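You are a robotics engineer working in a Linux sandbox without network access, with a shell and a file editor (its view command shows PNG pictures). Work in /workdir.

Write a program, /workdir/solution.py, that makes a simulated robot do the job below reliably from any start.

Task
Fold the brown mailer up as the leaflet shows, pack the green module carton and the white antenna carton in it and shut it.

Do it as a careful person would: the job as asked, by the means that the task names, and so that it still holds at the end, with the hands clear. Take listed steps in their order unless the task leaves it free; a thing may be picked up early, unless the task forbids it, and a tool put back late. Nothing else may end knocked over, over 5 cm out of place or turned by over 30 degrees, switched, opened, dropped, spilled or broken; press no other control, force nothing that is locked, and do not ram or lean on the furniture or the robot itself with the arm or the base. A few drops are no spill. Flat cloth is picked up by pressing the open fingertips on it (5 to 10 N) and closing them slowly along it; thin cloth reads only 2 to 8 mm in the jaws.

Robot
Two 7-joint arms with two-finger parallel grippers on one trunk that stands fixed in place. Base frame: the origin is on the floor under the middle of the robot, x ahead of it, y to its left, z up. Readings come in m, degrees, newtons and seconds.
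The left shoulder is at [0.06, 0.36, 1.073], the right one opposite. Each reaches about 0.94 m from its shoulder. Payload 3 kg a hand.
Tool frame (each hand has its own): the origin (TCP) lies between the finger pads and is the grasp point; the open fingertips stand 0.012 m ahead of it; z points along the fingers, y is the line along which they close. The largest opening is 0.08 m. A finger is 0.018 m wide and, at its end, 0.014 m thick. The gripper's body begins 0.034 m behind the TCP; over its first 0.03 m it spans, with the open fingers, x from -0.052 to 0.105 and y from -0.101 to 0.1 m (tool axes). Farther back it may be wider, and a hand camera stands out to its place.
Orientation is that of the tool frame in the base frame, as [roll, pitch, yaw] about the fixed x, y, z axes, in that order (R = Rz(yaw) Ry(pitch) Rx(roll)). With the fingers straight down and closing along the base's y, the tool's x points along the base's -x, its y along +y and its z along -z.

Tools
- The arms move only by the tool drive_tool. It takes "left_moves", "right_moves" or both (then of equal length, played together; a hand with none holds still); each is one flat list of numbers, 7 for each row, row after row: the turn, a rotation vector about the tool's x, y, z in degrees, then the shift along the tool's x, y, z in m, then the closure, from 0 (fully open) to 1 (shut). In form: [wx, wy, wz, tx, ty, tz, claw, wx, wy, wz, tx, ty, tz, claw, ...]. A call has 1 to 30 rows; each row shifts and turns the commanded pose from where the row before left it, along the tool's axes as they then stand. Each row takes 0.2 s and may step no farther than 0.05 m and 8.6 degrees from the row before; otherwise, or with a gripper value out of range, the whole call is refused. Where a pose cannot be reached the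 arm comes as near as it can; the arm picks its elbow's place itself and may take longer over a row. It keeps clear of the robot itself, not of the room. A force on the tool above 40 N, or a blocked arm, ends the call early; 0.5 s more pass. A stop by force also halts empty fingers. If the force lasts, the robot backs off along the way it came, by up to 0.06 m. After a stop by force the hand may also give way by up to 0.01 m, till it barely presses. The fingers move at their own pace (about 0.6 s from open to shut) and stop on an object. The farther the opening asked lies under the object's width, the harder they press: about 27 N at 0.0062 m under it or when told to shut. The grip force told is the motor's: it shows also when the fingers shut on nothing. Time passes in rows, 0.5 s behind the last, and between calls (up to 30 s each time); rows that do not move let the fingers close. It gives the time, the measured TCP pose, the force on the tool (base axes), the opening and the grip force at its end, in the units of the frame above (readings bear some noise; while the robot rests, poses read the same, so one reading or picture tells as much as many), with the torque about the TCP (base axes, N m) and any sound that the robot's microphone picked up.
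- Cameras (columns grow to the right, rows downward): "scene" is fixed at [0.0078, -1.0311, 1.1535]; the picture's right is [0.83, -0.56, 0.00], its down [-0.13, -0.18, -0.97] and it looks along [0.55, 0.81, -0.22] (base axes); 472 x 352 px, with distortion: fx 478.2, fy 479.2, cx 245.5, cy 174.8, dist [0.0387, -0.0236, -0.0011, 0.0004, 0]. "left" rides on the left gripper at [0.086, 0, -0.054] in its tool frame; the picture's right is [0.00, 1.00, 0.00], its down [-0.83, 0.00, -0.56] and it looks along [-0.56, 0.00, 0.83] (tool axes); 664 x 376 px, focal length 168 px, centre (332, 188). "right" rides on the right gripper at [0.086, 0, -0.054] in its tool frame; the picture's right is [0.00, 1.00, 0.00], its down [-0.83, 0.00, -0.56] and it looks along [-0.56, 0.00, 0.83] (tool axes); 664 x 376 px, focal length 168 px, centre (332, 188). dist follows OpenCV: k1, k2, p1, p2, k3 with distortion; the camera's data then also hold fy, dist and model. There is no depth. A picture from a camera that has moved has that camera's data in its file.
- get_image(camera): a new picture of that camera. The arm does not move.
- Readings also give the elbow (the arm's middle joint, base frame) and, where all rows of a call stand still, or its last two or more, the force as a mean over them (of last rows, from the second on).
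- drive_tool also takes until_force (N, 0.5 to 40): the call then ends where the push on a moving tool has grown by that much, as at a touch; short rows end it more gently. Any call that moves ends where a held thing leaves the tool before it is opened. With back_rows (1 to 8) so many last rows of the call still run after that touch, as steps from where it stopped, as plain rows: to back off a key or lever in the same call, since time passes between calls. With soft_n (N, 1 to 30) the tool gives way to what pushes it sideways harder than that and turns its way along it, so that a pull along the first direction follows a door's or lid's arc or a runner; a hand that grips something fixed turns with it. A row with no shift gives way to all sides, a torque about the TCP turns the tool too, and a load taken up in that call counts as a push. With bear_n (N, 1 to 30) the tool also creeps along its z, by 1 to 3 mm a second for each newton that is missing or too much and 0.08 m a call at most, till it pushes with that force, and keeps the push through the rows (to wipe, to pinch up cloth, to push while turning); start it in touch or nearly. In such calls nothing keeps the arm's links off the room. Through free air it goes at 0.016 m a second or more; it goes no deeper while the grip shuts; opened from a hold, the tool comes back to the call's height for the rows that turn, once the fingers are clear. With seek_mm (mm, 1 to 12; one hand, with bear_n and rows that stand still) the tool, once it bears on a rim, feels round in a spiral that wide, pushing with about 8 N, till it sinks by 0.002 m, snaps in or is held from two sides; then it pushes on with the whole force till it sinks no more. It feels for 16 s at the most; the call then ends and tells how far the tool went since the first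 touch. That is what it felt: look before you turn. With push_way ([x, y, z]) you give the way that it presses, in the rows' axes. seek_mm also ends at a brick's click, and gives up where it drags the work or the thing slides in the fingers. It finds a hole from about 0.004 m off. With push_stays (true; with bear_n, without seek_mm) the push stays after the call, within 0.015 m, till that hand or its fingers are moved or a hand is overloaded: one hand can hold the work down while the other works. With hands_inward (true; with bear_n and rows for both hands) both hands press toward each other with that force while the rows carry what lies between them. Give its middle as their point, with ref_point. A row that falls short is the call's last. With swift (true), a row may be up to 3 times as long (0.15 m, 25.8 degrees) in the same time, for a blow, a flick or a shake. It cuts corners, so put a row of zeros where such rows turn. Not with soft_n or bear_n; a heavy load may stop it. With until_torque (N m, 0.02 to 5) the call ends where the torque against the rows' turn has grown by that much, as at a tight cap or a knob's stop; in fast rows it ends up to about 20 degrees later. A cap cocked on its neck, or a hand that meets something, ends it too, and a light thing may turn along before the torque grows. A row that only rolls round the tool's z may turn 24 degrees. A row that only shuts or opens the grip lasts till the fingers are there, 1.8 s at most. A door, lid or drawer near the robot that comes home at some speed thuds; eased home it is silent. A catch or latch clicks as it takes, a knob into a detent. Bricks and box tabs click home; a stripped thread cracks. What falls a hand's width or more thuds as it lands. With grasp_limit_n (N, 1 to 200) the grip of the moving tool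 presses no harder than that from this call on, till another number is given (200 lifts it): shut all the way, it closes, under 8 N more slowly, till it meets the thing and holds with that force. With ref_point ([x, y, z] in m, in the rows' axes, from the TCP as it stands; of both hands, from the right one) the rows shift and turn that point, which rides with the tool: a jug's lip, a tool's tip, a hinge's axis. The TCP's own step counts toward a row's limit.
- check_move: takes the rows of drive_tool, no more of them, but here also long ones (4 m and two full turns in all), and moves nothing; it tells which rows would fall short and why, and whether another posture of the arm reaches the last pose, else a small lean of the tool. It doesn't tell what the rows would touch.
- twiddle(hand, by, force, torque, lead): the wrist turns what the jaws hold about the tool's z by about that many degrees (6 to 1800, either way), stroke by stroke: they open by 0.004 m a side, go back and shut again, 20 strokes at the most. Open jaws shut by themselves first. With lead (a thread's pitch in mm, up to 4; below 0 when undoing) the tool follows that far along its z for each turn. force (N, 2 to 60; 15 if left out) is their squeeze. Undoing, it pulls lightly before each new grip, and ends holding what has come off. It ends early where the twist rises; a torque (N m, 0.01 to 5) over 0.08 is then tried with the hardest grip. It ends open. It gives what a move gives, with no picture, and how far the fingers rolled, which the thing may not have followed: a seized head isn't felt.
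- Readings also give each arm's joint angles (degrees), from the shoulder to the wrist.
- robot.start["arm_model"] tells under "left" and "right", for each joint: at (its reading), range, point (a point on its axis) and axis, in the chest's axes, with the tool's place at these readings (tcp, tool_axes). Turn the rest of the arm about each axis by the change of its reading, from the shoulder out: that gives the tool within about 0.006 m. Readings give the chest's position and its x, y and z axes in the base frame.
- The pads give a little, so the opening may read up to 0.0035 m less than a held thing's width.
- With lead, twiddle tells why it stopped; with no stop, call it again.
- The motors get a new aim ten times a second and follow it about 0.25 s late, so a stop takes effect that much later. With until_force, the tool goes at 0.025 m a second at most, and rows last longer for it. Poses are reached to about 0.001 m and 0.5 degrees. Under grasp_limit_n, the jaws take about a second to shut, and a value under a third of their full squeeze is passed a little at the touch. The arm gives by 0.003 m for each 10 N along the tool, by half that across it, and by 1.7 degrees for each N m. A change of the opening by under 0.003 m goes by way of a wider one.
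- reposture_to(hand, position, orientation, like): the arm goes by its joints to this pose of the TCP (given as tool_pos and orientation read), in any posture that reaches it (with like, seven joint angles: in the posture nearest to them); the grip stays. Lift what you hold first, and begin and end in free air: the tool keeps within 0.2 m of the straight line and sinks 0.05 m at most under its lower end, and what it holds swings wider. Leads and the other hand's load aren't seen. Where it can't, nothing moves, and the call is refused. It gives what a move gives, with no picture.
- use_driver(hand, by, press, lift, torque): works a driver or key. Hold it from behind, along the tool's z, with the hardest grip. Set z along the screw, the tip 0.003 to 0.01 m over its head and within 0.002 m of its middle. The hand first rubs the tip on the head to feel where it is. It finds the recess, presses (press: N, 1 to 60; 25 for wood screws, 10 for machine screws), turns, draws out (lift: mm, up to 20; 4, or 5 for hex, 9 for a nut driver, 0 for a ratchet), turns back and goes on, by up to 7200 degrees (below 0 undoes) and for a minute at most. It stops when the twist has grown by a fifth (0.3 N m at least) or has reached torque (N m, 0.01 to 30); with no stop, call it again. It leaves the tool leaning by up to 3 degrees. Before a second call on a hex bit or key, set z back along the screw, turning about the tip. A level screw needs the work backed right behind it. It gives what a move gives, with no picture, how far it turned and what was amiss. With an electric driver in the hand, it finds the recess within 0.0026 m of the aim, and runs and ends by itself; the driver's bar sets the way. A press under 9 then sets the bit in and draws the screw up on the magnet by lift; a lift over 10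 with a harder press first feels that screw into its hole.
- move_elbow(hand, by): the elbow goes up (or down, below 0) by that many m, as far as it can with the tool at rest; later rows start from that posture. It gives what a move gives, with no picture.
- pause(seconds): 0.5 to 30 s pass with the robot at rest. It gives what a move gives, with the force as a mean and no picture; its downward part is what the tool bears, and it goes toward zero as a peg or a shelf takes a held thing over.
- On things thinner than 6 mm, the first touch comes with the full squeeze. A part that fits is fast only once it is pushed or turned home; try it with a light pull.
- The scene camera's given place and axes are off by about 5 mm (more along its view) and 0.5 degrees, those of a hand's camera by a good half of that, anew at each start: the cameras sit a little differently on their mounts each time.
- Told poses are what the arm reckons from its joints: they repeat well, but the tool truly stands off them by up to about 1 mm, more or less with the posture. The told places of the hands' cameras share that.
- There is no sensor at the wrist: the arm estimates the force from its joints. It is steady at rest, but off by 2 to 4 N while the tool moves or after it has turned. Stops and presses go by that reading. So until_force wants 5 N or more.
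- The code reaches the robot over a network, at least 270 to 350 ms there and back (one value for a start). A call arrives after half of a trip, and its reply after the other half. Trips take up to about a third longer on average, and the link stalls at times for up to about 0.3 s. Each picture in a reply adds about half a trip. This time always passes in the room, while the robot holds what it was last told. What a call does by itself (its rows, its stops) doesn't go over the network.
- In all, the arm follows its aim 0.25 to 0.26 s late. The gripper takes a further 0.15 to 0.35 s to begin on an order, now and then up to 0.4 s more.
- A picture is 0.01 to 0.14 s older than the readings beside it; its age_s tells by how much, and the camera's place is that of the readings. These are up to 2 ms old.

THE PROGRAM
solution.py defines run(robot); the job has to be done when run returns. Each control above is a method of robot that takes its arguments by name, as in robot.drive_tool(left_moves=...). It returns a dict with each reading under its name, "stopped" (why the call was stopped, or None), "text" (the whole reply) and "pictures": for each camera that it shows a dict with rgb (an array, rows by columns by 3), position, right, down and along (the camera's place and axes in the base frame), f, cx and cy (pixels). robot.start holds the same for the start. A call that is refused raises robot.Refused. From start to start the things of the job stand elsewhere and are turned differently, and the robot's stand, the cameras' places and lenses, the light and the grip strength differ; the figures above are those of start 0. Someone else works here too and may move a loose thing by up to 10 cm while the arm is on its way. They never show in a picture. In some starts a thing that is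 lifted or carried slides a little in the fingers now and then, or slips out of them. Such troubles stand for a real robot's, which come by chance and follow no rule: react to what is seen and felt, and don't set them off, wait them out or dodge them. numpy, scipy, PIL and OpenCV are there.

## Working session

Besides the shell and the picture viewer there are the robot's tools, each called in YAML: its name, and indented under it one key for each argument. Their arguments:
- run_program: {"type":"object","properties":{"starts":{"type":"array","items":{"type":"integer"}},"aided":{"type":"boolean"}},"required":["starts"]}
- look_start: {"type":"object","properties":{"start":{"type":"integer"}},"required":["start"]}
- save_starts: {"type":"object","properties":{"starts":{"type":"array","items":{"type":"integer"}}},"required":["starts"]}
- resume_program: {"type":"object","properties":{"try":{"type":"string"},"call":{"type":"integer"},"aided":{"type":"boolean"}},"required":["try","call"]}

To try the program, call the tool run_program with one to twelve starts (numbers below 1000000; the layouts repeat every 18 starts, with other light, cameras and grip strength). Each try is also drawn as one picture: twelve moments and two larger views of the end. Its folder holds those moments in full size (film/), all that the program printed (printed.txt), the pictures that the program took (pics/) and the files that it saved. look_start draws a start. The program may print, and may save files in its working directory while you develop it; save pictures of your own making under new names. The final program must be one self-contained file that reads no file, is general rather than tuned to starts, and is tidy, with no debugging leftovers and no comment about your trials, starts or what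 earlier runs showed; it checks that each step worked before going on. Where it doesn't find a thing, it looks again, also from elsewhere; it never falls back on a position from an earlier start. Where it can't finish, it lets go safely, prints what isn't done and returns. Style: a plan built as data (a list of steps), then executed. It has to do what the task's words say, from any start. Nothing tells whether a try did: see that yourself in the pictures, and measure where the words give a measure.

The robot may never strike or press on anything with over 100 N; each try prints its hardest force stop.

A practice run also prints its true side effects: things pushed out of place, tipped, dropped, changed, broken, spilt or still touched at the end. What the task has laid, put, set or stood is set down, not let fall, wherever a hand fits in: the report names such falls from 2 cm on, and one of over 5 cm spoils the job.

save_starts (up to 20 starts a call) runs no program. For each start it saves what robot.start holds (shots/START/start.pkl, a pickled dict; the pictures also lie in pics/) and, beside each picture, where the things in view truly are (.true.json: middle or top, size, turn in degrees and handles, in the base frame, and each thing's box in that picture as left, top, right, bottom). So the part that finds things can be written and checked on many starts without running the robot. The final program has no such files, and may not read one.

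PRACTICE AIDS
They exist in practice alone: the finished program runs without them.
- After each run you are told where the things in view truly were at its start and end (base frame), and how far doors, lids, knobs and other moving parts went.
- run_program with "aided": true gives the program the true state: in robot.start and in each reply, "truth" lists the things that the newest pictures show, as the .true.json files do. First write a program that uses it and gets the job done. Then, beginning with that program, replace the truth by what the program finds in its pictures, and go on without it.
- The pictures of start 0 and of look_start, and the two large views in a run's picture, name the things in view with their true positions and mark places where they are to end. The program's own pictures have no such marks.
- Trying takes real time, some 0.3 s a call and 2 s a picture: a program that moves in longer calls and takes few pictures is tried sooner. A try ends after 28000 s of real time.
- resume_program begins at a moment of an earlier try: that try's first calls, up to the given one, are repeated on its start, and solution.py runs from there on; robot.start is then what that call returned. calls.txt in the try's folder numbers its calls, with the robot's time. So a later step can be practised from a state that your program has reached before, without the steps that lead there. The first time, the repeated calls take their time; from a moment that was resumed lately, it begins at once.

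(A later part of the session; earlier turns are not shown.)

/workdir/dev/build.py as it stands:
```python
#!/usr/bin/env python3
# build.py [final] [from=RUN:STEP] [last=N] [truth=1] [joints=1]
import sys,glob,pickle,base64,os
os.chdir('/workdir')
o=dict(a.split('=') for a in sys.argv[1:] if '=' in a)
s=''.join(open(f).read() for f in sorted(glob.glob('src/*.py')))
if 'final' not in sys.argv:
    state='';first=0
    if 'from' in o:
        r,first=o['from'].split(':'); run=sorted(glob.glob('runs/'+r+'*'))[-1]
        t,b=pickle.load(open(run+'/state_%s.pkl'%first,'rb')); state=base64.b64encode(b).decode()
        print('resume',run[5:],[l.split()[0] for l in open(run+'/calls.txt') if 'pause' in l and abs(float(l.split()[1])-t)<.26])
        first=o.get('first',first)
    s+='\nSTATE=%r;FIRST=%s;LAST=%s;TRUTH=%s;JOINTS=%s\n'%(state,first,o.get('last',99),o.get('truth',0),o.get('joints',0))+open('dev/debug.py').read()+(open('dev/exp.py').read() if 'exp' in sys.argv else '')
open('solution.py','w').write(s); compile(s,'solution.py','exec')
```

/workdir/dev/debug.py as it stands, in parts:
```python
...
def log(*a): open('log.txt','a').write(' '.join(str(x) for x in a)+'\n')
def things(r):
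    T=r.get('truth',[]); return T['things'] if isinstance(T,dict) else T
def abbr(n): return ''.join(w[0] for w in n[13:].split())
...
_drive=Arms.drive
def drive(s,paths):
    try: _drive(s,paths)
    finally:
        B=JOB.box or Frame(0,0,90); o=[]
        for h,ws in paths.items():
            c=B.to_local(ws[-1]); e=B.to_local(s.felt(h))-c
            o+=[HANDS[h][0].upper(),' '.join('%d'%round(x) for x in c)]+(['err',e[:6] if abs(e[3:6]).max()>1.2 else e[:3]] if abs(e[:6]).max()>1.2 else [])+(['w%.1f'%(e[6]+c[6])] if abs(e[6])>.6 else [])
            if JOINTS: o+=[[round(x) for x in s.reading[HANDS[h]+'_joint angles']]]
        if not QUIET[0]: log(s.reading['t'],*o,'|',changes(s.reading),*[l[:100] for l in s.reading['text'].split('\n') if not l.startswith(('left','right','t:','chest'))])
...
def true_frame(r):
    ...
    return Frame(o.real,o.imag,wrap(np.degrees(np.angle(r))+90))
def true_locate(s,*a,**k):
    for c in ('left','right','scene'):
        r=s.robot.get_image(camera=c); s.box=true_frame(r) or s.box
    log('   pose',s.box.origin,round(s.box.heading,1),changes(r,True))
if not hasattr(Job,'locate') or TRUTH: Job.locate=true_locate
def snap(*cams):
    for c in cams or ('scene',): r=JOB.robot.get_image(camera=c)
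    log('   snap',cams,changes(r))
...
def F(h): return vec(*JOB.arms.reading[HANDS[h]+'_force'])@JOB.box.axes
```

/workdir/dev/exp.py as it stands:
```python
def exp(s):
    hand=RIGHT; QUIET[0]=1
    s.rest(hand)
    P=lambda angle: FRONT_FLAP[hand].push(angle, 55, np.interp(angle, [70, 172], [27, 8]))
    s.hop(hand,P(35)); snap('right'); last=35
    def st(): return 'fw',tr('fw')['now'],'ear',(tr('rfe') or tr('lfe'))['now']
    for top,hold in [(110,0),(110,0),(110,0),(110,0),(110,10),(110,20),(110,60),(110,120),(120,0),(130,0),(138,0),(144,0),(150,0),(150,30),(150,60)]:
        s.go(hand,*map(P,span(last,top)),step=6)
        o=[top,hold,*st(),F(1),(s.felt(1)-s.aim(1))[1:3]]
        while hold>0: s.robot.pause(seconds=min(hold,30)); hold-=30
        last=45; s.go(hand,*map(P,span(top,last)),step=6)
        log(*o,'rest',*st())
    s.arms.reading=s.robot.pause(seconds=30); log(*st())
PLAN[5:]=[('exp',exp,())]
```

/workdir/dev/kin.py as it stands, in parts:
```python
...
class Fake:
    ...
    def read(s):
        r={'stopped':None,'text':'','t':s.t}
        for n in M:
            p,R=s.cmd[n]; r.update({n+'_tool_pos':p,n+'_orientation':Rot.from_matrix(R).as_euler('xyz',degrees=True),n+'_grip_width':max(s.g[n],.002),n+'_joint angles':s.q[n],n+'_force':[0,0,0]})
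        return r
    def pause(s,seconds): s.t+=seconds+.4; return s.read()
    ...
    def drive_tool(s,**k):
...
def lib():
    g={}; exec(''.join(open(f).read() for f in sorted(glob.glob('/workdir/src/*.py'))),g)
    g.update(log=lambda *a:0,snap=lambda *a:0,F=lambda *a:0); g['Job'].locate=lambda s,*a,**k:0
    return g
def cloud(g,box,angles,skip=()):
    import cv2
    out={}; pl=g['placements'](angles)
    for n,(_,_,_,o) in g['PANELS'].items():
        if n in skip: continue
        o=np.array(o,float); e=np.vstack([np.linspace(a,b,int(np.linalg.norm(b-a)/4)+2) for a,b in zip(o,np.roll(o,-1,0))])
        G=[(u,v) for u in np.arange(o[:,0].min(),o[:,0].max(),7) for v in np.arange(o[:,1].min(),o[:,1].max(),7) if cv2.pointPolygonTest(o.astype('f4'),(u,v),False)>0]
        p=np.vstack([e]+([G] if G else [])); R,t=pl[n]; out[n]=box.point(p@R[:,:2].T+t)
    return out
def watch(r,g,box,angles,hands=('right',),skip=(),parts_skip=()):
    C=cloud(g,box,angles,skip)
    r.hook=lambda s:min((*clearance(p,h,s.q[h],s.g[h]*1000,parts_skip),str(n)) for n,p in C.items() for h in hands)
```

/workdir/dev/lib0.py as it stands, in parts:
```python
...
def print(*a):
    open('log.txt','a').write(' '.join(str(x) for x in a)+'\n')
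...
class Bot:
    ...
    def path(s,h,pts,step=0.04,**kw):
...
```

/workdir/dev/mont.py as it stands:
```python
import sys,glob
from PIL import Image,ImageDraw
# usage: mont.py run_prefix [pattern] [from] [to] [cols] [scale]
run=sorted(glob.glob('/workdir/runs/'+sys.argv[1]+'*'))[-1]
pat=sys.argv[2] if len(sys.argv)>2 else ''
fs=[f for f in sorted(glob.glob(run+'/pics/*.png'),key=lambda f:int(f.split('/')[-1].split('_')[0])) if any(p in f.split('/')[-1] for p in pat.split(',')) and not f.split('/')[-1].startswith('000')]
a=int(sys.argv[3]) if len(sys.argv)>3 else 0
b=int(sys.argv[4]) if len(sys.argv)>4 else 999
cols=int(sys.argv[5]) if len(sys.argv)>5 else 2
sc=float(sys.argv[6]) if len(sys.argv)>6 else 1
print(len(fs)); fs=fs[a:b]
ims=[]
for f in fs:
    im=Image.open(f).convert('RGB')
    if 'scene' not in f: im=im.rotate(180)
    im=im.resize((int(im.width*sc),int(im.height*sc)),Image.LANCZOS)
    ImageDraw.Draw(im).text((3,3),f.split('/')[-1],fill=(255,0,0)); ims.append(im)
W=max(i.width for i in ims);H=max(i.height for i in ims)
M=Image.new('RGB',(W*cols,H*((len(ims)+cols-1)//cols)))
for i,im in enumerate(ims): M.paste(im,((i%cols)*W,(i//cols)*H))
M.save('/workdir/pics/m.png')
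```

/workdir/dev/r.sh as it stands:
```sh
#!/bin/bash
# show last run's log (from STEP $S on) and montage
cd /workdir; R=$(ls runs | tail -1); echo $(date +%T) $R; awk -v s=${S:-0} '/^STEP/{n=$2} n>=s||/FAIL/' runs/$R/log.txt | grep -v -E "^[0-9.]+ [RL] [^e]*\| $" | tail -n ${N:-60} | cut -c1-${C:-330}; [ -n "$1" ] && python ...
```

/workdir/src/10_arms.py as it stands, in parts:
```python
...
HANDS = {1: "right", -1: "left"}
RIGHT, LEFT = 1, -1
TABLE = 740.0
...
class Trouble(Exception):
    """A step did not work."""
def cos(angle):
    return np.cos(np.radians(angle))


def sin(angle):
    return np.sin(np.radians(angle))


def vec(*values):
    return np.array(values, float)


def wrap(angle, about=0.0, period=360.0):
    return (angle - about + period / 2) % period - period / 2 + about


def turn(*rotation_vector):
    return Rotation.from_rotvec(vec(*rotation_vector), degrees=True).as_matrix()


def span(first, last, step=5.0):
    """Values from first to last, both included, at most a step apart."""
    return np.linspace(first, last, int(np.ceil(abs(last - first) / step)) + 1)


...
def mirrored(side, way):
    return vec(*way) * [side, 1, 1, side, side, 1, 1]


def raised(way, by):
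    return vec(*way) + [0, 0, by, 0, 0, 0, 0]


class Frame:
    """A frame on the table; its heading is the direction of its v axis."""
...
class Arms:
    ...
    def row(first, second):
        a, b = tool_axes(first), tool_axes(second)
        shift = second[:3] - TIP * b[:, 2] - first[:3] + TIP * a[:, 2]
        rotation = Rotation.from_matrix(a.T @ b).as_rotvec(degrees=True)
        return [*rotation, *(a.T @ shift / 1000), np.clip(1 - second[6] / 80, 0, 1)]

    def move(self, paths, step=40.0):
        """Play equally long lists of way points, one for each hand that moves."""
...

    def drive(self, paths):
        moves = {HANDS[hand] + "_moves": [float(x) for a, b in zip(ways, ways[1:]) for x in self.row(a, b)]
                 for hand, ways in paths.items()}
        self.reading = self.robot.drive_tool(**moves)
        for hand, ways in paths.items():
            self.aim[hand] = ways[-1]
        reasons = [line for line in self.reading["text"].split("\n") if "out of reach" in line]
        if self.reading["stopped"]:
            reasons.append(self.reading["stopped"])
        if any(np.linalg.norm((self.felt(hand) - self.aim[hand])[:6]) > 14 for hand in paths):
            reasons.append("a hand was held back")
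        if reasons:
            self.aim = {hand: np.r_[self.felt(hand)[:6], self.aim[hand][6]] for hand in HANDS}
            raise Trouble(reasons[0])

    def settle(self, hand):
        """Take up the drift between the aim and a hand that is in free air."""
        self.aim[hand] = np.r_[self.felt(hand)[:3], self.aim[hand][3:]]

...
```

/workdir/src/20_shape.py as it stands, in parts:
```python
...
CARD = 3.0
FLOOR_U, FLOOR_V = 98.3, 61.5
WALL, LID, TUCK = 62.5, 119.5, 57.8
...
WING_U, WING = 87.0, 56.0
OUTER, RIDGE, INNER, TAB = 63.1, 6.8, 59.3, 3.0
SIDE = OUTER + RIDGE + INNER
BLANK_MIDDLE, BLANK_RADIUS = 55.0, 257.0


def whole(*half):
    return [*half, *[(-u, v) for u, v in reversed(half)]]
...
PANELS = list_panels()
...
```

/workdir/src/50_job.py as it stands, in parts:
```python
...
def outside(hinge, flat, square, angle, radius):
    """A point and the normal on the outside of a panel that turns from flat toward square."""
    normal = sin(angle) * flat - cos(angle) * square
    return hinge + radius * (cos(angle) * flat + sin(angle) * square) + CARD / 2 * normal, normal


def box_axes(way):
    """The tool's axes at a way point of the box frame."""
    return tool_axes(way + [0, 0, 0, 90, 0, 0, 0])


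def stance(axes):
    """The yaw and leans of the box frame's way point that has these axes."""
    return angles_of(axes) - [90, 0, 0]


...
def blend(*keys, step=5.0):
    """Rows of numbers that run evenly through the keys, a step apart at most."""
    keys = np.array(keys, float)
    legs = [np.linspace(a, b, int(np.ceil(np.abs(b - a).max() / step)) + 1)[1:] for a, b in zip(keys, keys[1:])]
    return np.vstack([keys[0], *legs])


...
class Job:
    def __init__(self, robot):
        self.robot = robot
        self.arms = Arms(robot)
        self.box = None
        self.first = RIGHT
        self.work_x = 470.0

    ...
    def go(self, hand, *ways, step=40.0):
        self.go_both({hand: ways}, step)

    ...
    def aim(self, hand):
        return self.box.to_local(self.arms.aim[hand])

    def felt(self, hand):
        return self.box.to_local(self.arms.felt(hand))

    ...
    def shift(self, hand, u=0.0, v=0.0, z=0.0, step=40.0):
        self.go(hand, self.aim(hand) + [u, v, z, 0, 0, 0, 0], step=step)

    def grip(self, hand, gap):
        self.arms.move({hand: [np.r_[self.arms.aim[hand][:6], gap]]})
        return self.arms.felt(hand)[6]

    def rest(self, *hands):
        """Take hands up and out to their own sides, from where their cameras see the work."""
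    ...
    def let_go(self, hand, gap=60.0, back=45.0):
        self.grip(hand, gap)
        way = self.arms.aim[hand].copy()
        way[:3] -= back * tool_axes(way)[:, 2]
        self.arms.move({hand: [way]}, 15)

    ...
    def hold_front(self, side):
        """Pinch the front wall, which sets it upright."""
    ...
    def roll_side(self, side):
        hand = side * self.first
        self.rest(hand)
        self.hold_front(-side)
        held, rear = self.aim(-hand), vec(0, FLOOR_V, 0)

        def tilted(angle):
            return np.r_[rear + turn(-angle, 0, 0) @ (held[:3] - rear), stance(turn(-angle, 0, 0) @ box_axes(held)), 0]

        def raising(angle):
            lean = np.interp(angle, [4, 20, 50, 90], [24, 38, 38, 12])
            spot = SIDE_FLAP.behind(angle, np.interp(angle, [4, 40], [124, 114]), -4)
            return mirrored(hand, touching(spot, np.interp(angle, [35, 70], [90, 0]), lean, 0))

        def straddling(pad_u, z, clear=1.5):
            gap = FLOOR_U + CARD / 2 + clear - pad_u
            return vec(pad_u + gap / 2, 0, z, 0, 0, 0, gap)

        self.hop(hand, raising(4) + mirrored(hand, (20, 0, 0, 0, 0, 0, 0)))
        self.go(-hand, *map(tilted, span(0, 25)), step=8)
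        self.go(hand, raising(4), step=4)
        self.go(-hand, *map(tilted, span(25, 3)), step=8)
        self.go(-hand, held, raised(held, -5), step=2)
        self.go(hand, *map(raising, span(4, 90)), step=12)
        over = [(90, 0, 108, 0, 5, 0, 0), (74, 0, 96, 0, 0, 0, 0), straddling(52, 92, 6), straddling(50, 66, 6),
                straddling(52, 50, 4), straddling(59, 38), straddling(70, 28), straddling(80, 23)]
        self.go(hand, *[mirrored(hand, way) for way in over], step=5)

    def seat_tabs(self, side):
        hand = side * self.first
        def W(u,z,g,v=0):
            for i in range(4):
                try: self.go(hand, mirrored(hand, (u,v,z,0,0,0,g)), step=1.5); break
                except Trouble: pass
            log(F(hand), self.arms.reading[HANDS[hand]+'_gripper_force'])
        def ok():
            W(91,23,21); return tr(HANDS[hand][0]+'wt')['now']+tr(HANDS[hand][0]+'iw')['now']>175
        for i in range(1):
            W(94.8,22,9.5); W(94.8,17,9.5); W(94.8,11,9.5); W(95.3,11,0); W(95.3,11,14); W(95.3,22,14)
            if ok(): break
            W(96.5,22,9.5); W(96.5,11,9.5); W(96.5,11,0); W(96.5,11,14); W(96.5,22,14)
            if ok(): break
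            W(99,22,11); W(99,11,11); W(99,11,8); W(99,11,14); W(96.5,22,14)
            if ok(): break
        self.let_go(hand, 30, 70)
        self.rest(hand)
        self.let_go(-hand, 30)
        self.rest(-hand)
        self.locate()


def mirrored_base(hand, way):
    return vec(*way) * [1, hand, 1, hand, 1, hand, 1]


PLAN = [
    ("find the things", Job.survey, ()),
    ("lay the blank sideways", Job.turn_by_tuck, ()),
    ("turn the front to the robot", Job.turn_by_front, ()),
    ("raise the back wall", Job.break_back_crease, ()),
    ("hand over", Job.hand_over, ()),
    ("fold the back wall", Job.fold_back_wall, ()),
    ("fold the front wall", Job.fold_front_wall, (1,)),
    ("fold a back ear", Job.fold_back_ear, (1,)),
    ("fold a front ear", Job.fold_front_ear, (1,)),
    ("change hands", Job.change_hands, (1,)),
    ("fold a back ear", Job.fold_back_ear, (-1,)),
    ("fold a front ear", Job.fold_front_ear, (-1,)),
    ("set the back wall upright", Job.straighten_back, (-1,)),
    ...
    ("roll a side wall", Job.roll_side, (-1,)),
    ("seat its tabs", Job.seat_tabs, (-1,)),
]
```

resume_program:
  try: "052_start0"
  call: 165
  aided: true

```text
start 0: the program ran to its end; ended at 455 s after 20 calls; force stops 0; side effects: none; picture: runs/053_start0/film.png
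truly, at the start (base frame, m): brown mailer middle [0.443, 0.05, 0.741], turned -77.0 degrees; green module carton middle [0.665, 0.307, 0.749], turned -151.0 degrees; brown mailer inside top [0.447, 0.051, 0.743], turned -77.0 degrees; white antenna carton middle [0.76, -0.343, 0.749], turned 175.0 degrees; brown mailer left lid wing middle [0.597, 0.201, 0.741], turned to 0.0 degrees (shut 90.0, open 0.0); brown mailer left back ear middle [0.503, 0.19, 0.741], turned to 0.0 degrees (shut 90.0, open 0.0); green test plug middle [0.609, -0.61, 0.746], turned 90.0 degrees; green test plug middle [0.609, -0.57, 0.746], turned 90.0 degrees; brown mailer lid middle [0.622, 0.093, 0.741], turned to -0.0 degrees (shut 90.0, open 0.0); brown mailer back wall middle [0.533, 0.072, 0.741], turned to -0.0 degrees (shut 90.0, open 0.0); brown mailer left outer wall middle [0.413, 0.176, 0.741], turned to 0.0 degrees (shut 90.0, open 0.0); yellow test plug middle [0.609, -0.55, 0.746], turned 90.0 degrees; brown mailer left wall top middle [0.404, 0.21, 0.741], turned to 0.0 degrees (shut 90.0, open 0.0); brown mailer left inner wall middle [0.396, 0.244, 0.741], turned to 0.0 degrees (shut 90.0, open 0.0); brown mailer tuck flap middle [0.708, 0.113, 0.741], turned to -0.0 degrees (shut 90.0, open 0.0); yellow test plug middle [0.609, -0.51, 0.746], turned 90.0 degrees
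truly, at the end (base frame, m): brown mailer middle [0.475, -0.001, 0.741], turned -90.0 degrees; green module carton middle [0.665, 0.307, 0.749], turned -151.0 degrees; white antenna carton middle [0.76, -0.343, 0.749], turned 175.0 degrees; brown mailer right lid wing middle [0.551, -0.112, 0.865], turned to -1.2 degrees (shut 90.0, open 0.0); brown mailer left lid wing middle [0.55, 0.109, 0.865], turned to 0.5 degrees (shut 90.0, open 0.0); brown mailer left inner wall middle [0.475, 0.198, 0.743], turned to 0.3 degrees (shut 90.0, open 0.0); red test plug middle [0.609, -0.45, 0.746], turned 90.0 degrees; brown mailer left wall top middle [0.475, 0.164, 0.742], turned to 0.2 degrees (shut 90.0, open 0.0); brown mailer right wall top middle [0.475, -0.097, 0.805], turned to 83.9 degrees (shut 90.0, open 0.0); red test plug middle [0.609, -0.49, 0.746], turned 90.0 degrees; brown mailer left back ear middle [0.513, 0.091, 0.774], turned to 96.2 degrees (shut 90.0, open 0.0); brown mailer left outer wall middle [0.475, 0.129, 0.742], turned to 0.6 degrees (shut 90.0, open 0.0); brown mailer right outer wall middle [0.475, -0.1, 0.773], turned to 89.6 degrees (shut 90.0, open 0.0); brown mailer right inner wall middle [0.475, -0.093, 0.774], turned to 95.4 degrees (shut 90.0, open 0.0); blue test plug middle [0.609, 0.505, 0.746], turned 90.0 degrees; yellow test plug middle [0.609, -0.51, 0.746], turned 90.0 degrees
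truly, parts that move: brown mailer left lid wing turns from 90 (shut) to 0 (open) degrees: 0 at the start, 0 to 0.5 on the way, 0.5 at the end; brown mailer left back ear turns from 90 (shut) to 0 (open) degrees: 0 at the start, 0 to 96.3 on the way, 96.2 at the end; brown mailer lid turns from 90 (shut) to 0 (open) degrees: -0 at the start, -0.5 to -0 on the way, -0.5 at the end; brown mailer back wall turns from 90 (shut) to 0 (open) degrees: -0 at the start, -0 to 88.7 on the way, 84.1 at the end; brown mailer left outer wall turns from 90 (shut) to 0 (open) degrees: 0 at the start, 0 to 0.6 on the way, 0.6 at the end; brown mailer left wall top turns from 90 (shut) to 0 (open) degrees: 0 at the start, 0 to 0.2 on the way, 0.2 at the end; brown mailer left inner wall turns from 90 (shut) to 0 (open) degrees: 0 at the start, 0 to 0.4 on the way, 0.3 at the end; brown mailer tuck flap turns from 90 (shut) to 0 (open) degrees: -0 at the start, -0 to -0 on the way, -0 at the end
```

```bash
cd /workdir && S=14 N=60 C=200 dev/r.sh "g" -4 999 2
```

```text
04:08:38 053_start0
STEP 14 seat its tabs (1,) 426.2
427.6 R 95 0 22 0 0 0 10 | G=(665,307,749,-151,0) W=(760,-343,749,175,0) box=(476,-1,741,0,0) bw=82 fw=89 lbe=96 lfe=97 rbe=90 rfe=90 riw=114 row=90 rwt=66
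[-1.4  0.4  1.6] 3.8
428.6 R 95 0 17 0 0 0 10 err [-0.6 -0.5  5.7] |  stopped in row 1 (right hand): the held thing left the tool; the commanded pose is now the measured 
430.2 R 95 0 17 0 0 0 10 err [-0.8  0.1  5.1] | 
[ 3.  -7.  13.3] 3.8
432.5 R 95 0 11 0 0 0 10 err [-1.8  0.6  9.6] w11.1 | bw=84 riw=99 rwt=80 heard: click, click
[  5.1 -10.3  25.7] 2.0
433.9 R 95 0 11 0 0 0 0 err [-1.4  0.8  9.5] w9.2 | rwt=82
[ 5.7 -5.8 20.4] 26.6
435.8 R 95 0 11 0 0 0 14 err [-1.6  0.6  9.8] | 
[ 1.3 -0.5  0.8] 0.0
438.2 R 95 0 22 0 0 0 14 | riw=95 rwt=84
[ 2.6 -0.5 -2.4] 0.0
[ 2.5 -0.1 -1.4] 0.0
452.4 L -302 85 170 -90 -20 0 80 err [0.4 1.3 0.3] | 
   pose [475.   -1.2 740. ] 0.0 G=(665,307,749,-151,0) W=(760,-343,749,175,0) box=(475,-1,741,0,0) lbe=96 low=1 riw=95 rlw=-1 row=90 rwt=84
STEP 15 roll a side wall (-1,) 455.1
3
```

```bash
cd /workdir
python3 - <<'EOF'
s=open('src/10_arms.py').read()
a=s.index("    def drive(self"); b=s.index("    def settle")
s=s[:a]+'''    def drive(self, paths, patience=2):
        moves = {HANDS[hand] + "_moves": [float(x) for a, b in zip(ways, ways[1:]) for x in self.row(a, b)]
                 for hand, ways in paths.items()}
        self.reading = self.robot.drive_tool(**moves)
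        self.clicks += self.reading["text"].count("click")
        for hand, ways in paths.items():
            self.aim[hand] = ways[-1]
        reasons = [line for line in self.reading["text"].split("\\n") if "out of reach" in line]
        if self.reading["stopped"]:
            reasons.append(self.reading["stopped"])
        if any(np.linalg.norm((self.felt(hand) - self.aim[hand])[:6]) > 14 for hand in paths):
            reasons.append("a hand was held back")
        if not reasons:
            return
        wanted, self.aim = self.aim, {hand: np.r_[self.felt(hand)[:6], self.aim[hand][6]] for hand in HANDS}
        # Card that merely shifts between the jaws is reported as lost, too.
        shifted = re.search(r"row (\\d+) \\((\\w+) hand\\): the held thing left", reasons[0])
        if not (shifted and patience and self.reading[shifted[2] + "_grip_width"] > 0.001):
            raise Trouble(reasons[0])
        rows = range(int(shifted[1]), len(next(iter(paths.values()))))
        self.drive({hand: [self.aim[hand]] + [paths[hand][row] if hand in paths else wanted[hand] for row in rows]
                    for hand in HANDS}, patience - 1)

'''+s[b:]
s=s.replace("import cv2\n","import re\n\nimport cv2\n").replace("        self.robot = robot\n","        self.robot = robot\n        self.clicks = 0\n")
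open('src/10_arms.py','w').write(s)

s=open('src/20_shape.py').read()
s=s.replace("BLANK_MIDDLE, BLANK_RADIUS = 55.0, 257.0\n","""BLANK_MIDDLE, BLANK_RADIUS = 55.0, 257.0
RIM = CARD + OUTER
CARTONS = {"green": (72.0, 46.0, 18.0), "white": (96.0, 30.0, 18.0)}
""")
open('src/20_shape.py','w').write(s)

s=open('src/50_job.py').read()
a=s.index("    def seat_tabs"); b=s.index("def mirrored_base")
s=s[:a]+'''    def seat_tabs(self, side):
        """Keep the rolled wall together with a light pinch and press its ridge down with the palm."""
        hand = side * self.first
        before = self.arms.clicks
        for u, z, gap in ((94.8, 11, 9.5), (94.8, 10, 8), (93.5, 10, 11), (96.5, 10, 9.5)):
            self.go(hand, mirrored(hand, (u, 0, 22, 0, 0, 0, gap)), step=1.5)
            self.go(hand, mirrored(hand, (u, 0, z, 0, 0, 0, gap)), step=1.5)
            self.go(hand, mirrored(hand, (u, 0, 22, 0, 0, 0, gap)), mirrored(hand, (u - 2, 0, 23, 0, 0, 0, 18)), step=4)
            if self.arms.clicks > before:
                break
        else:
            raise Trouble("the tabs did not click into their slots")
        self.let_go(hand, 30, 70)
        self.let_go(-hand, 30)
        self.rest(LEFT, RIGHT)
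        self.locate()

    def pick(self, hand, colour):
        x, y, yaw = self.find_carton(colour)
        grasp = vec(x, y, TABLE + 6, wrap(yaw, 45 * hand, 180), 0, 0, 80)
        self.arms.move({hand: [raised(grasp, 100)]})
        self.arms.move({hand: [raised(grasp, 25), grasp]}, 10)
        if abs(self.grip(hand, 0) - CARTONS[colour][1]) > 5:
            raise Trouble(f"the {colour} carton is not in the jaws")
        self.shift(hand, z=100, step=15)

    def pack(self, colour, hand):
        self.pick(hand, colour)
        lean = 12
        place = mirrored(hand, (33, 3, CARD + 6 + CARTONS[colour][1] / 2 * sin(lean), 0, -lean, 0, 0))
        self.go(hand, mirrored(hand, (300, 0, 110, 0, 0, 0, 0)), raised(place, 90), raised(place, 12), step=20)
        self.go(hand, place, step=2)
        self.grip(hand, CARTONS[colour][1] + 12)
        self.shift(hand, z=95, step=15)
        self.shift(hand, u=260 * hand)
        self.rest(hand)
        self.locate()

    def on_lid(self, hand, u, along, inward, axes, gap):
        """A way point given in the lid's own frame, in which the lid stands upright at v = 0."""
        lid, hinge = turn(self.bends["back"] + self.bends["lid"] - 90, 0, 0), self.lid_hinge()
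        return mirrored(hand, np.r_[hinge + lid @ vec(u, -inward, along), stance(lid @ axes), gap])

    def lid_hinge(self):
        return vec(0, FLOOR_V + WALL * cos(self.bends["back"]), CARD / 2 + WALL * sin(self.bends["back"]))

    def crease_tuck(self, hand):
        def pinching(angle, u=64, gap=0):
            axes = turn(angle, 0, 0) @ box_axes(vec(0, 0, 0, -90, 80, 0, 0))
            return self.on_lid(hand, u, LID + 38 * cos(angle), 38 * sin(angle), axes, gap)

        self.hold_front(-hand * self.first)
        self.shift(-hand, z=-5, step=2)
        first = self.bends["tuck"]
        self.go(hand, pinching(first, 200, 60), pinching(first, 100, 60))
        self.go(hand, pinching(first, gap=60), step=10)
        if not 1.0 < self.grip(hand, 0) < 5.0:
            raise Trouble("the tuck flap is not in the jaws")
        for a,b in ((first,30),(30,60),(60,95)): self.go(hand, *map(pinching, span(a, b)))
        self.go(hand, *map(pinching, span(95, 55, 8)))
        self.let_go(hand, 50, 120)

    def crease_wing(self, hand):
        axes = box_axes(vec(0, 0, 0, -90, 80, 0, 0))

        def pushing(angle, radius, gap):
            point, normal = outside(vec(WING_U, 0), vec(1, 0), vec(0, 1), angle, radius)
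            u, inward = point + 7 * abs(normal[1]) * normal
            return self.on_lid(hand, u, 62, inward - 7 - gap / 2, axes, gap)

        if self.arms.aim[-hand][6] > 0:
            self.hold_front(-hand * self.first)
            self.shift(-hand, z=-5, step=2)
        first = pushing(-30, 52, 60)
        self.go(hand, first + mirrored(hand, (70, 0, 10, 0, 0, 0, 0)), first)
        K=[(-30, 52, 60), (10, 46, 60), (40, 46, 60), (90, 42, 60), (135, 40, 60)]
        for a,b in zip(K,K[1:]): self.go(hand, *[pushing(*key) for key in blend(a,b)], step=6)
        self.go(hand, *[self.on_lid(hand, u, 62, 2, axes, gap) for u, gap in ((55, 44), (52, 28), (51, 14), (51, 6))], step=2)
        snap()
        self.robot.pause(seconds=2)
        self.grip(hand, 80)
        self.go(hand, pushing(100, 66, 80), step=8)
        self.shift(hand, u=120 * hand, step=15)
        self.let_go(-hand, 30)
        self.rest(LEFT, RIGHT)
        self.locate()


'''+s[b:]
s=s.replace('''Job.seat_tabs, (-1,)),
''','''Job.seat_tabs, (-1,)),
    ("pack the green carton", Job.pack, ("green", LEFT)),
    ("pack the white carton", Job.pack, ("white", RIGHT)),
    ("fold the tuck flap", Job.crease_tuck, (RIGHT,)),
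    ("fold the right wing", Job.crease_wing, (RIGHT,)),
    ("fold the left wing", Job.crease_wing, (LEFT,)),
''')
s=s.replace("        self.box = None\n","        self.box = None\n        self.bends = {name: 0.0 for name in PANELS}\n")
open('src/50_job.py','w').write(s)

s=open('dev/debug.py').read()
s=s.replace("def drive(s,paths):\n    try: _drive(s,paths)","def drive(s,paths,*a):\n    try: _drive(s,paths,*a)")
s=s.replace("s.box=true_frame(r) or s.box\n","s.box=true_frame(r) or s.box; s.bends.update(true_bends(r))\n")
s=s.replace("def true_locate(",'''NAMES={'fw':'front','bw':'back','l':'lid','tf':'tuck',**{c+k:(n,sd) for c,sd in(('l',-1),('r',1)) for k,n in dict(fe='front ear',be='back ear',lw='wing',ow='outer',wt='ridge',iw='inner').items()}}
def true_bends(r): return {NAMES[abbr(t['name'])]:t['now'] for t in things(r) if t['name'].startswith('brown mailer') and 'now' in t}
def true_carton(s,colour,*a,**k):
    for c in ('left','right','scene'):
        for t in things(s.robot.get_image(camera=c)):
            if t['name'].startswith(colour) and 'carton' in t['name']: return t['centre'][0]*1000,t['centre'][1]*1000,t['yaw']
if not hasattr(Job,'find_carton') or TRUTH: Job.find_carton=true_carton
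def true_locate(''')
open('dev/debug.py','w').write(s)
EOF
cat > /tmp/t1.py <<'EOF'
import sys; sys.path.insert(0,'/workdir/dev')
from kin import *
g=lib();globals().update(g)
Job.find_carton=lambda s,c:(760,-343,175)
for x in (474,):
  r=Fake(); j=Job(r); j.box=Frame(x,-2,0); j.rest(LEFT,RIGHT)
  A={n:90 for n in PANELS}; A.update({'floor':0,'lid':0,'tuck':0,'back':85,('wing',1):0,('wing',-1):0}); j.bends=A
  watch(r,g,j.box,A)
  G=Job.grip; Job.grip=lambda s,h,g:(G(s,h,g),30)[1]
  j.pack('white',1); Job.grip=G; print()
  watch(r,g,j.box,A,skip=['tuck'])
  j.crease_tuck(1); print(); A['tuck']=50
  watch(r,g,j.box,A,skip=[('wing',1)])
  j.crease_wing(1)
EOF
python3 /tmp/t1.py
```

```text
  2.2 l [   2    6    0  136   31   42 -112] margin J4 38  
  2.2 r [   2    6    0  136   31   42 -112] margin J4 37  
  6.1 r [ 2 41 -1 90  1 49  6] margin J4 40  (118, 'body', "('wing', 1)")
  9.2 r [ 1 52  0 87  0 41  6] margin J2 47  (170, 'j6', "('wing', 1)")
 10.3 r [ 1 52  0 87  0 41  6] margin J2 47  (170, 'j6', "('wing', 1)")
 12.6 r [ 1 41  0 90  0 49  6] margin J2 48  (174, 'j6', "('wing', 1)")
 19.5 r [ 40  23   0 125 -14  41  51] margin J4 20  (28, 'j7', 'tuck')
 21.0 r [ 40  31   0 124 -16  35  54] margin J4 49  (12, 'body2', "('inner', -1)")
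 23.1 r [ 39  32   0 123 -17  33  54] margin J4 50  (7, 'body', "('inner', 1)")
 24.2 r [ 39  32   0 123 -17  33  54] margin J4 50  (3, 'finger', 'floor')
 26.5 r [ 40  20   0 125 -13  44  51] margin J4 48  (12, 'body2', "('inner', -1)")
 28.8 r [ 12   5  -1 150 -24  30  32] margin J4 24  (30, 'j7', 'tuck')
 33.1 r [   2    6    0  136   31   42 -112] margin J4 24  (54, 'body2', "('wing', 1)")

 36.2 l [  42   19    0  141   95   22 -139] margin J4 25  (150, 'finger', "('wing', 1)")
 37.7 l [  41   20    0  140   93   22 -138] margin J4 32  (150, 'finger', "('wing', 1)")
 38.8 l [  41   20    0  140   93   22 -138] margin J4 33  (150, 'finger', "('wing', 1)")
 40.3 l [  41   21    0  140   94   22 -139] margin J4 33  (150, 'finger', "('wing', 1)")
 47.2 r [ -6  17   0 130  78  84  33] margin J4 38  (85, 'finger', "('wing', 1)")
 48.9 r [  6  18   1 129  89  78  38] margin J4 44  (44, 'finger', 'lid')
 50.6 r [ 11  18   0 128  93  76  39] margin J4 44  (36, 'body', 'lid')
 51.7 r [ 11  18   0 128  93  76  39] margin J4 45  (29, 'finger', 'lid')
 54.0 r [ 13  15   0 135 100  74   5] margin J4 39  (29, 'finger', 'lid')
 56.3 r [ 13  15   0 139 107  76 -31] margin J4 35  (29, 'finger', 'lid')
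 58.8 r [ 12  21   0 139 111  83 -72] margin J4 34  (12, 'body2', "('wing', 1)")
 61.9 r [ 13  15   0 138 106  75 -25] margin J4 34  (12, 'body2', "('wing', 1)")
 63.0 r [ 13  15   0 138 106  75 -25] margin J4 35  (32, 'body2', "('wing', 1)")
 65.5 r [ -4  10   0 144  91  83 -24] margin J4 30  (37, 'body2', "('wing', 1)")

 68.4 r [  2  38   1 113  87  80  34] margin J4 33  (46, 'finger', 'lid')
 71.1 r [  3  34   0 120  87  80  31] margin J4 54  (44, 'finger', 'lid')
 73.4 r [  4  32   0 125  88  80  29] margin J4 49  (41, 'finger', 'lid')
 76.5 r [  8  30   0 127  93  78  28] margin J4 46  (25, 'finger', 'lid')
 79.4 r [ 11  31   0 125  96  77  29] margin J4 46  (17, 'body', 'lid')
 82.3 r [ 13  31   0 125  97  76  29] margin J4 48  (1, 'finger', 'lid')
 85.8 r [ 13  31   0 125  97  76  29] margin J4 48  (5, 'body', 'lid')
 87.5 r [ 10  29   0 129  95  77  27] margin J4 44  (11, 'body', 'lid')
 90.2 r [ -5  28   0 130  80  83  27] margin J4 43  (22, 'finger', 'lid')
 91.3 l [  41   21    0  140   94   22 -139] margin J4 33  (111, 'finger', 'lid')
 92.8 l [  39   12    0  146   85   23 -132] margin J4 28  (111, 'finger', 'lid')
 99.7 l [   4    6    0  137   33   40 -112] margin J4 25  (111, 'finger', 'lid')
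 99.7 r [   2    7    0  135   36   43 -104] margin J4 38  (111, 'finger', 'lid')
101.0 l [   2    6    0  136   31   42 -112] margin J4 37  (197, 'finger', 'lid')
101.0 r [   2    6    0  136   31   42 -112] margin J4 38  (197, 'finger', 'lid')
```

```bash
cd /workdir && python3 dev/build.py from=052:14
```

```text
resume 052_start0 ['165']
```

resume_program:
  try: "052_start0"
  call: 165
  aided: true

```text
start 0: the program ran to its end; ended at 499 s after 39 calls; force stops 0; side effects: trial box front is still touched; trial box left side is still touched; trial box left inner is still touched; picture: runs/054_start0/film.png
truly, at the start (base frame, m): brown mailer middle [0.443, 0.05, 0.741], turned -77.0 degrees; green module carton middle [0.665, 0.307, 0.749], turned -151.0 degrees; brown mailer inside top [0.447, 0.051, 0.743], turned -77.0 degrees; white antenna carton middle [0.76, -0.343, 0.749], turned 175.0 degrees; brown mailer left lid wing middle [0.597, 0.201, 0.741], turned to 0.0 degrees (shut 90.0, open 0.0); brown mailer left back ear middle [0.503, 0.19, 0.741], turned to 0.0 degrees (shut 90.0, open 0.0); green test plug middle [0.609, -0.61, 0.746], turned 90.0 degrees; green test plug middle [0.609, -0.57, 0.746], turned 90.0 degrees; brown mailer lid middle [0.622, 0.093, 0.741], turned to -0.0 degrees (shut 90.0, open 0.0); brown mailer back wall middle [0.533, 0.072, 0.741], turned to -0.0 degrees (shut 90.0, open 0.0); brown mailer left outer wall middle [0.413, 0.176, 0.741], turned to 0.0 degrees (shut 90.0, open 0.0); yellow test plug middle [0.609, -0.55, 0.746], turned 90.0 degrees; brown mailer left wall top middle [0.404, 0.21, 0.741], turned to 0.0 degrees (shut 90.0, open 0.0); brown mailer left inner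 wall middle [0.396, 0.244, 0.741], turned to 0.0 degrees (shut 90.0, open 0.0); brown mailer tuck flap middle [0.708, 0.113, 0.741], turned to -0.0 degrees (shut 90.0, open 0.0); yellow test plug middle [0.609, -0.51, 0.746], turned 90.0 degrees
truly, at the end (base frame, m): brown mailer middle [0.477, -0.002, 0.741], turned -91.0 degrees; green module carton middle [0.665, 0.307, 0.749], turned -151.0 degrees; white antenna carton middle [0.76, -0.343, 0.749], turned 175.0 degrees; brown mailer left inner wall middle [0.478, 0.083, 0.775], turned to 81.5 degrees (shut 90.0, open 0.0); brown mailer left outer wall middle [0.478, 0.097, 0.773], turned to 89.0 degrees (shut 90.0, open 0.0); brown mailer left wall top middle [0.478, 0.094, 0.805], turned to 84.8 degrees (shut 90.0, open 0.0); brown mailer left front ear middle [0.444, 0.093, 0.772], turned to 89.5 degrees (shut 90.0, open 0.0); brown mailer front wall middle [0.416, -0.002, 0.773], turned to 89.9 degrees (shut 90.0, open 0.0); brown mailer right wall top middle [0.476, -0.097, 0.805], turned to 82.6 degrees (shut 90.0, open 0.0); brown mailer right inner wall middle [0.476, -0.094, 0.774], turned to 96.7 degrees (shut 90.0, open 0.0); brown mailer right outer wall middle [0.476, -0.101, 0.773], turned to 89.6 degrees (shut 90.0, open 0.0); brown mailer right back ear middle [0.513, -0.098, 0.774], turned to 89.6 degrees (shut 90.0, open 0.0); brown mailer back wall middle [0.541, -0.003, 0.773], turned to 85.6 degrees (shut 90.0, open 0.0); brown mailer left lid wing middle [0.55, 0.108, 0.865], turned to 0.5 degrees (shut 90.0, open 0.0); brown mailer lid middle [0.549, -0.003, 0.864], turned to -0.5 degrees (shut 90.0, open 0.0); brown mailer right lid wing middle [0.548, -0.113, 0.865], turned to -1.2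 degrees (shut 90.0, open 0.0)
truly, parts that move: brown mailer left lid wing turns from 90 (shut) to 0 (open) degrees: 0 at the start, 0 to 0.5 on the way, 0.5 at the end; brown mailer left back ear turns from 90 (shut) to 0 (open) degrees: 0 at the start, 0 to 96.2 on the way, 89.4 at the end; brown mailer lid turns from 90 (shut) to 0 (open) degrees: -0 at the start, -0.6 to -0 on the way, -0.5 at the end; brown mailer back wall turns from 90 (shut) to 0 (open) degrees: -0 at the start, -0 to 85.6 on the way, 85.6 at the end; brown mailer left outer wall turns from 90 (shut) to 0 (open) degrees: 0 at the start, 0 to 89.3 on the way, 89 at the end; brown mailer left wall top turns from 90 (shut) to 0 (open) degrees: 0 at the start, 0 to 96.7 on the way, 84.8 at the end; brown mailer left inner wall turns from 90 (shut) to 0 (open) degrees: 0 at the start, 0 to 81.5 on the way, 81.5 at the end; brown mailer tuck flap turns from 90 (shut) to 0 (open) degrees: -0 at the start, -0 to -0 on the way, -0 at the end
```

```bash
cd /workdir && S=14 N=100 C=200 dev/r.sh "g" -4 999 2
```

```text
04:16:41 054_start0
STEP 14 seat its tabs (1,) 426.2
427.6 R 95 0 22 0 0 0 10 | W=(760,-343,749,175,0) box=(476,-1,742,0,0) bw=82 fw=89 lbe=96 lfe=97 rfe=90 riw=114 row=90 rwt=65
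431.0 R 95 0 11 0 0 0 10 err [-1.1  0.5 10.3] L -50 -61 40 -90 -30 0 0 err [-1.3  1.2  4.4] w2.9 | riw=107 rwt=72
431.0 R 95 0 11 0 0 0 10 err [-1.1  0.5 10.3] | 
433.9 R 93 0 23 0 0 0 18 L -50 -61 40 -90 -30 0 0 err [-1.4  1.4  4.4] w2.9 | bw=84
437.5 R 95 0 10 0 0 0 8 err [-0.8  0.2 11.1] w9.2 | riw=104 rwt=76
443.5 R 94 0 10 0 0 0 11 err [-0.9  0.8 10.2] w12.5 | riw=98 rwt=82 heard: click, click
450.7 L -50 -61 40 -90 -30 0 30 err [-1.1  1.1  4.3] | 
   pose [475.   -1.8 740. ] 0.0 G=(665,307,749,-151,0) W=(760,-343,749,175,0) box=(475,-2,741,0,0) lbe=96 low=1 rbe=90 riw=97 rlw=-1 row=90 rwt=83
STEP 15 roll a side wall (-1,) 459.4
460.6 L -302 85 170 -90 -20 0 80 err [ 1.5  0.3 -0.8] | 
472.4 R 50 -31 93 83 31 23 0 w2.9 | box=(482,-1,768,0,25)
474.2 L -222 -4 4 -90 -24 0 0 err [-3.9  1.2  0.3] | box=(482,-5,768,0,24)
477.2 R 50 -59 51 89 30 3 0 err [0.9 1.3 0.5] w2.9 | box=(477,-4,745,-1,2) fw=91 liw=6 low=9 lwt=7
479.4 R 50 -62 40 90 30 0 0 err [1.6 1.8 4.9] w2.9 | box=(477,-4,742,-1,0)
485.5 L -113 -4 116 0 -12 0 0 | low=84 lwt=5
492.1 L -91 0 23 0 0 0 21 err [ 1.8 -0.2  3.9] w22.3 | bw=86 lbe=90 lfe=91 liw=65 low=89 lwt=96
STEP 16 seat its tabs (-1,) 493.4
494.8 L -95 0 22 0 0 0 10 err [ 4.2 -0.1  4.7] w18.9 | box=(477,-2,741,0,0) liw=80 lwt=86
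497.2 L -95 0 11 0 0 0 10 err [ 4.   0.4 14.7] w18.8 | 
FAIL Trouble('a hand was held back') [[29, 25, 3, 137, -2, 17, 34], [13, 23, 27, 140, 88, 13, -139]]
   snap ('left', 'right', 'scene') 
6
```

```bash
cd /workdir && python3 - <<'EOF'
s=open('src/50_job.py').read()
a=s.index("        over = [(90"); b=s.index("    def seat_tabs")
s=s[:a]+'''        over = [(90, 0, 108, 0, 5, 0, 0), (78, 0, 96, 0, 0, 0, 0), straddling(74, 84, 24), straddling(77, 66, 27),
                straddling(77, 60, 27), straddling(56, 60, 6), straddling(54, 50, 4), straddling(60, 38),
                straddling(70, 30), straddling(80, 28), straddling(89, 30, 0)]
        for part in (over[:5],over[5:8],over[8:]): self.go(hand, *[mirrored(hand, way) for way in part], step=5)

'''+s[b:]
s=s.replace("((94.8, 11, 9.5), (94.8, 10, 8), (93.5, 10, 11), (96.5, 10, 9.5))","((94.4, 10, 10.8), (94.4, 9, 9.5), (93, 9, 11), (96, 9, 11))")
s=s.replace('''            self.go(hand, mirrored(hand, (u, 0, 22, 0, 0, 0, gap)), step=1.5)
            self.go(hand, mirrored(hand, (u, 0, z, 0, 0, 0, gap)), step=1.5)
''','''            self.go(hand, *[mirrored(hand, (u, 0, height, 0, 0, 0, gap)) for height in (24, z, z, z)], step=1.5); log(F(hand))
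''')
open('src/50_job.py','w').write(s)
EOF
python3 dev/build.py from=047:13
```

```text
resume 047_start0 ['151']
```

resume_program:
  try: "047_start0"
  call: 151
  aided: true

```text
start 0: the program ran to its end; ended at 453 s after 28 calls; force stops 0; side effects: trial box front is still touched; picture: runs/055_start0/film.png
truly, at the start (base frame, m): brown mailer middle [0.443, 0.05, 0.741], turned -77.0 degrees; green module carton middle [0.665, 0.307, 0.749], turned -151.0 degrees; brown mailer inside top [0.447, 0.051, 0.743], turned -77.0 degrees; white antenna carton middle [0.76, -0.343, 0.749], turned 175.0 degrees; brown mailer left lid wing middle [0.597, 0.201, 0.741], turned to 0.0 degrees (shut 90.0, open 0.0); brown mailer left back ear middle [0.503, 0.19, 0.741], turned to 0.0 degrees (shut 90.0, open 0.0); green test plug middle [0.609, -0.61, 0.746], turned 90.0 degrees; green test plug middle [0.609, -0.57, 0.746], turned 90.0 degrees; brown mailer lid middle [0.622, 0.093, 0.741], turned to -0.0 degrees (shut 90.0, open 0.0); brown mailer back wall middle [0.533, 0.072, 0.741], turned to -0.0 degrees (shut 90.0, open 0.0); brown mailer left outer wall middle [0.413, 0.176, 0.741], turned to 0.0 degrees (shut 90.0, open 0.0); yellow test plug middle [0.609, -0.55, 0.746], turned 90.0 degrees; brown mailer left wall top middle [0.404, 0.21, 0.741], turned to 0.0 degrees (shut 90.0, open 0.0); brown mailer left inner wall middle [0.396, 0.244, 0.741], turned to 0.0 degrees (shut 90.0, open 0.0); brown mailer tuck flap middle [0.708, 0.113, 0.741], turned to -0.0 degrees (shut 90.0, open 0.0); yellow test plug middle [0.609, -0.51, 0.746], turned 90.0 degrees
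truly, at the end (base frame, m): brown mailer middle [0.474, -0.003, 0.742], turned -90.0 degrees; brown mailer inside top [0.478, -0.003, 0.743], turned -90.0 degrees; white antenna carton middle [0.76, -0.343, 0.749], turned 175.0 degrees; brown mailer right inner wall middle [0.474, -0.094, 0.776], turned to 109.4 degrees (shut 90.0, open 0.0); brown mailer right outer wall middle [0.474, -0.101, 0.773], turned to 89.9 degrees (shut 90.0, open 0.0); brown mailer right wall top middle [0.474, -0.098, 0.806], turned to 69.4 degrees (shut 90.0, open 0.0); brown mailer right front ear middle [0.44, -0.097, 0.772], turned to 89.6 degrees (shut 90.0, open 0.0); brown mailer left front ear middle [0.441, 0.089, 0.772], turned to 96.9 degrees (shut 90.0, open 0.0); brown mailer front wall middle [0.413, -0.002, 0.773], turned to 90.4 degrees (shut 90.0, open 0.0); brown mailer left back ear middle [0.51, 0.089, 0.773], turned to 96.2 degrees (shut 90.0, open 0.0); brown mailer left outer wall middle [0.475, 0.127, 0.742], turned to 0.2 degrees (shut 90.0, open 0.0); brown mailer back wall middle [0.537, -0.003, 0.773], turned to 88.2 degrees (shut 90.0, open 0.0); brown mailer right lid wing middle [0.54, -0.113, 0.865], turned to -1.2 degrees (shut 90.0, open 0.0); brown mailer left wall top middle [0.475, 0.162, 0.742], turned to 0.2 degrees (shut 90.0, open 0.0); brown mailer lid middle [0.54, -0.003, 0.864], turned to -0.4 degrees (shut 90.0, open 0.0); brown mailer left inner wall middle [0.476, 0.197, 0.742], turned to 0.3 degrees (shut 90.0, open 0.0)
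truly, parts that move: brown mailer left lid wing turns from 90 (shut) to 0 (open) degrees: 0 at the start, 0 to 0.5 on the way, 0.5 at the end; brown mailer left back ear turns from 90 (shut) to 0 (open) degrees: 0 at the start, 0 to 96.3 on the way, 96.2 at the end; brown mailer lid turns from 90 (shut) to 0 (open) degrees: -0 at the start, -0.4 to -0 on the way, -0.4 at the end; brown mailer back wall turns from 90 (shut) to 0 (open) degrees: -0 at the start, -0 to 88.7 on the way, 88.2 at the end; brown mailer left outer wall turns from 90 (shut) to 0 (open) degrees: 0 at the start, 0 to 0.2 on the way, 0.2 at the end; brown mailer left wall top turns from 90 (shut) to 0 (open) degrees: 0 at the start, 0 to 0.2 on the way, 0.2 at the end; brown mailer left inner wall turns from 90 (shut) to 0 (open) degrees: 0 at the start, 0 to 0.4 on the way, 0.3 at the end; brown mailer tuck flap turns from 90 (shut) to 0 (open) degrees: -0 at the start, -0 to -0 on the way, -0 at the end
```

```bash
cd /workdir && S=13 N=100 C=200 dev/r.sh "g" -4 999 2
```

```text
04:22:49 055_start0
STEP 13 roll a side wall (1,) 388.4
390.7 R 298 86 170 90 20 0 80 | G=(665,307,749,-151,0) W=(760,-343,749,175,0) box=(474,-2,741,0,0) lbe=96 rbe=100
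393.7 L -50 -70 45 -90 -30 0 60 | bw=89 fw=74 lfe=97 rfe=97
394.9 L -50 -61 45 -90 -30 0 30 | fw=78
396.3 L -50 -61 45 -90 -30 0 0 w2.9 | fw=90
401.7 L -50 -31 93 -83 -31 23 0 w2.9 | box=(480,-2,768,0,25) bw=82
403.7 R 222 -4 4 90 24 0 0 err [3.7 1.5 0.3] | box=(480,2,768,0,24)
406.9 L -50 -59 51 -89 -30 3 0 err [-1.6  0.9 -0.1] w2.9 | box=(476,1,745,1,2) bw=80 fw=92 riw=6 row=10 rwt=7
409.1 L -50 -61 40 -90 -30 0 0 err [-2.3  1.1  4.9] w2.9 | box=(476,0,742,1,0) fw=90 row=8
415.1 R 113 -4 115 0 12 0 0 | row=84
419.9 R 102 0 60 0 0 0 50 err [-3.3  0.7  7. ] w50.5 | rbe=105 riw=19 row=79 rwt=81
422.9 R 81 0 38 0 0 0 41 err [-0.8  0.2  1.3] | bw=88 rbe=93 rfe=94 riw=33 row=89 rwt=98
424.7 R 94 0 30 0 0 0 11 err [-3.2 -0.5  1.7] w17.6 | box=(475,-2,741,0,0) rbe=90 rfe=90 riw=80 rwt=86
STEP 14 seat its tabs (1,) 426.0
430.0 R 94 0 10 0 0 0 11 err [-0.9  1.8 11.6] w12.9 | riw=104 rwt=71
[ 3.7 -4.3 29.6]
432.1 R 92 0 23 0 0 0 18 | riw=95 rwt=74
436.3 R 94 0 9 0 0 0 10 err [ 0.4  1.3 12.6] w10.6 | riw=109 rwt=69
[ 7.9 -7.6 29.8]
442.0 R 93 0 9 0 0 0 11 err [ 0.8  1.3 12.6] w12.0 | riw=107
[ 9.  -7.  29.7]
444.4 R 91 0 23 0 0 0 18 | riw=98
449.2 R 96 0 9 0 0 0 11 err [-1.8  1.2 12.6] L -50 -61 40 -90 -30 0 0 err [-0.6  0.8  4.5] w2.9 | riw=110
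449.2 R 96 0 9 0 0 0 11 err [-1.8  1.2 12.6] | 
[ 6.4 -9.8 30.9]
FAIL Trouble('the tabs did not click into their slots') [[17, 22, 24, 140, 89, 15, -138], [31, 26, 1, 137, -2, 18, 34]]
   snap ('left', 'right', 'scene') 
3
```

```bash
cd /workdir && python3 - <<'EOF'
s=open('src/50_job.py').read()
s=s.replace("straddling(77, 60, 27), straddling(56, 60, 6)","straddling(77, 64, 27), straddling(56, 62, 6)")
s=s.replace("straddling(70, 30), straddling(80, 28), straddling(89, 30, 0)]","straddling(70, 30), straddling(77, 28), straddling(91, 35, 0)]")
a=s.index("        for u, z, gap in (("); b=s.index("            if self.arms.clicks")
s=s[:a]+'''        for gap in (8, 11.5, 6, 11.5, 8.5, 12):
            self.go(hand, mirrored(hand, (95, 0, 28, 0, 0, 0, gap)), step=4)
            self.go(hand, *[mirrored(hand, (95, 0, 10, 0, 0, 0, gap))] * 3, step=1.5); log(F(hand))
'''+s[b:]
s=s.replace("        self.let_go(hand, 30, 70)\n","        self.shift(hand, z=13, step=4)\n        self.let_go(hand, 30, 60)\n")
open('src/50_job.py','w').write(s)
EOF
python3 dev/build.py from=047:13
```

```text
resume 047_start0 ['151']
```

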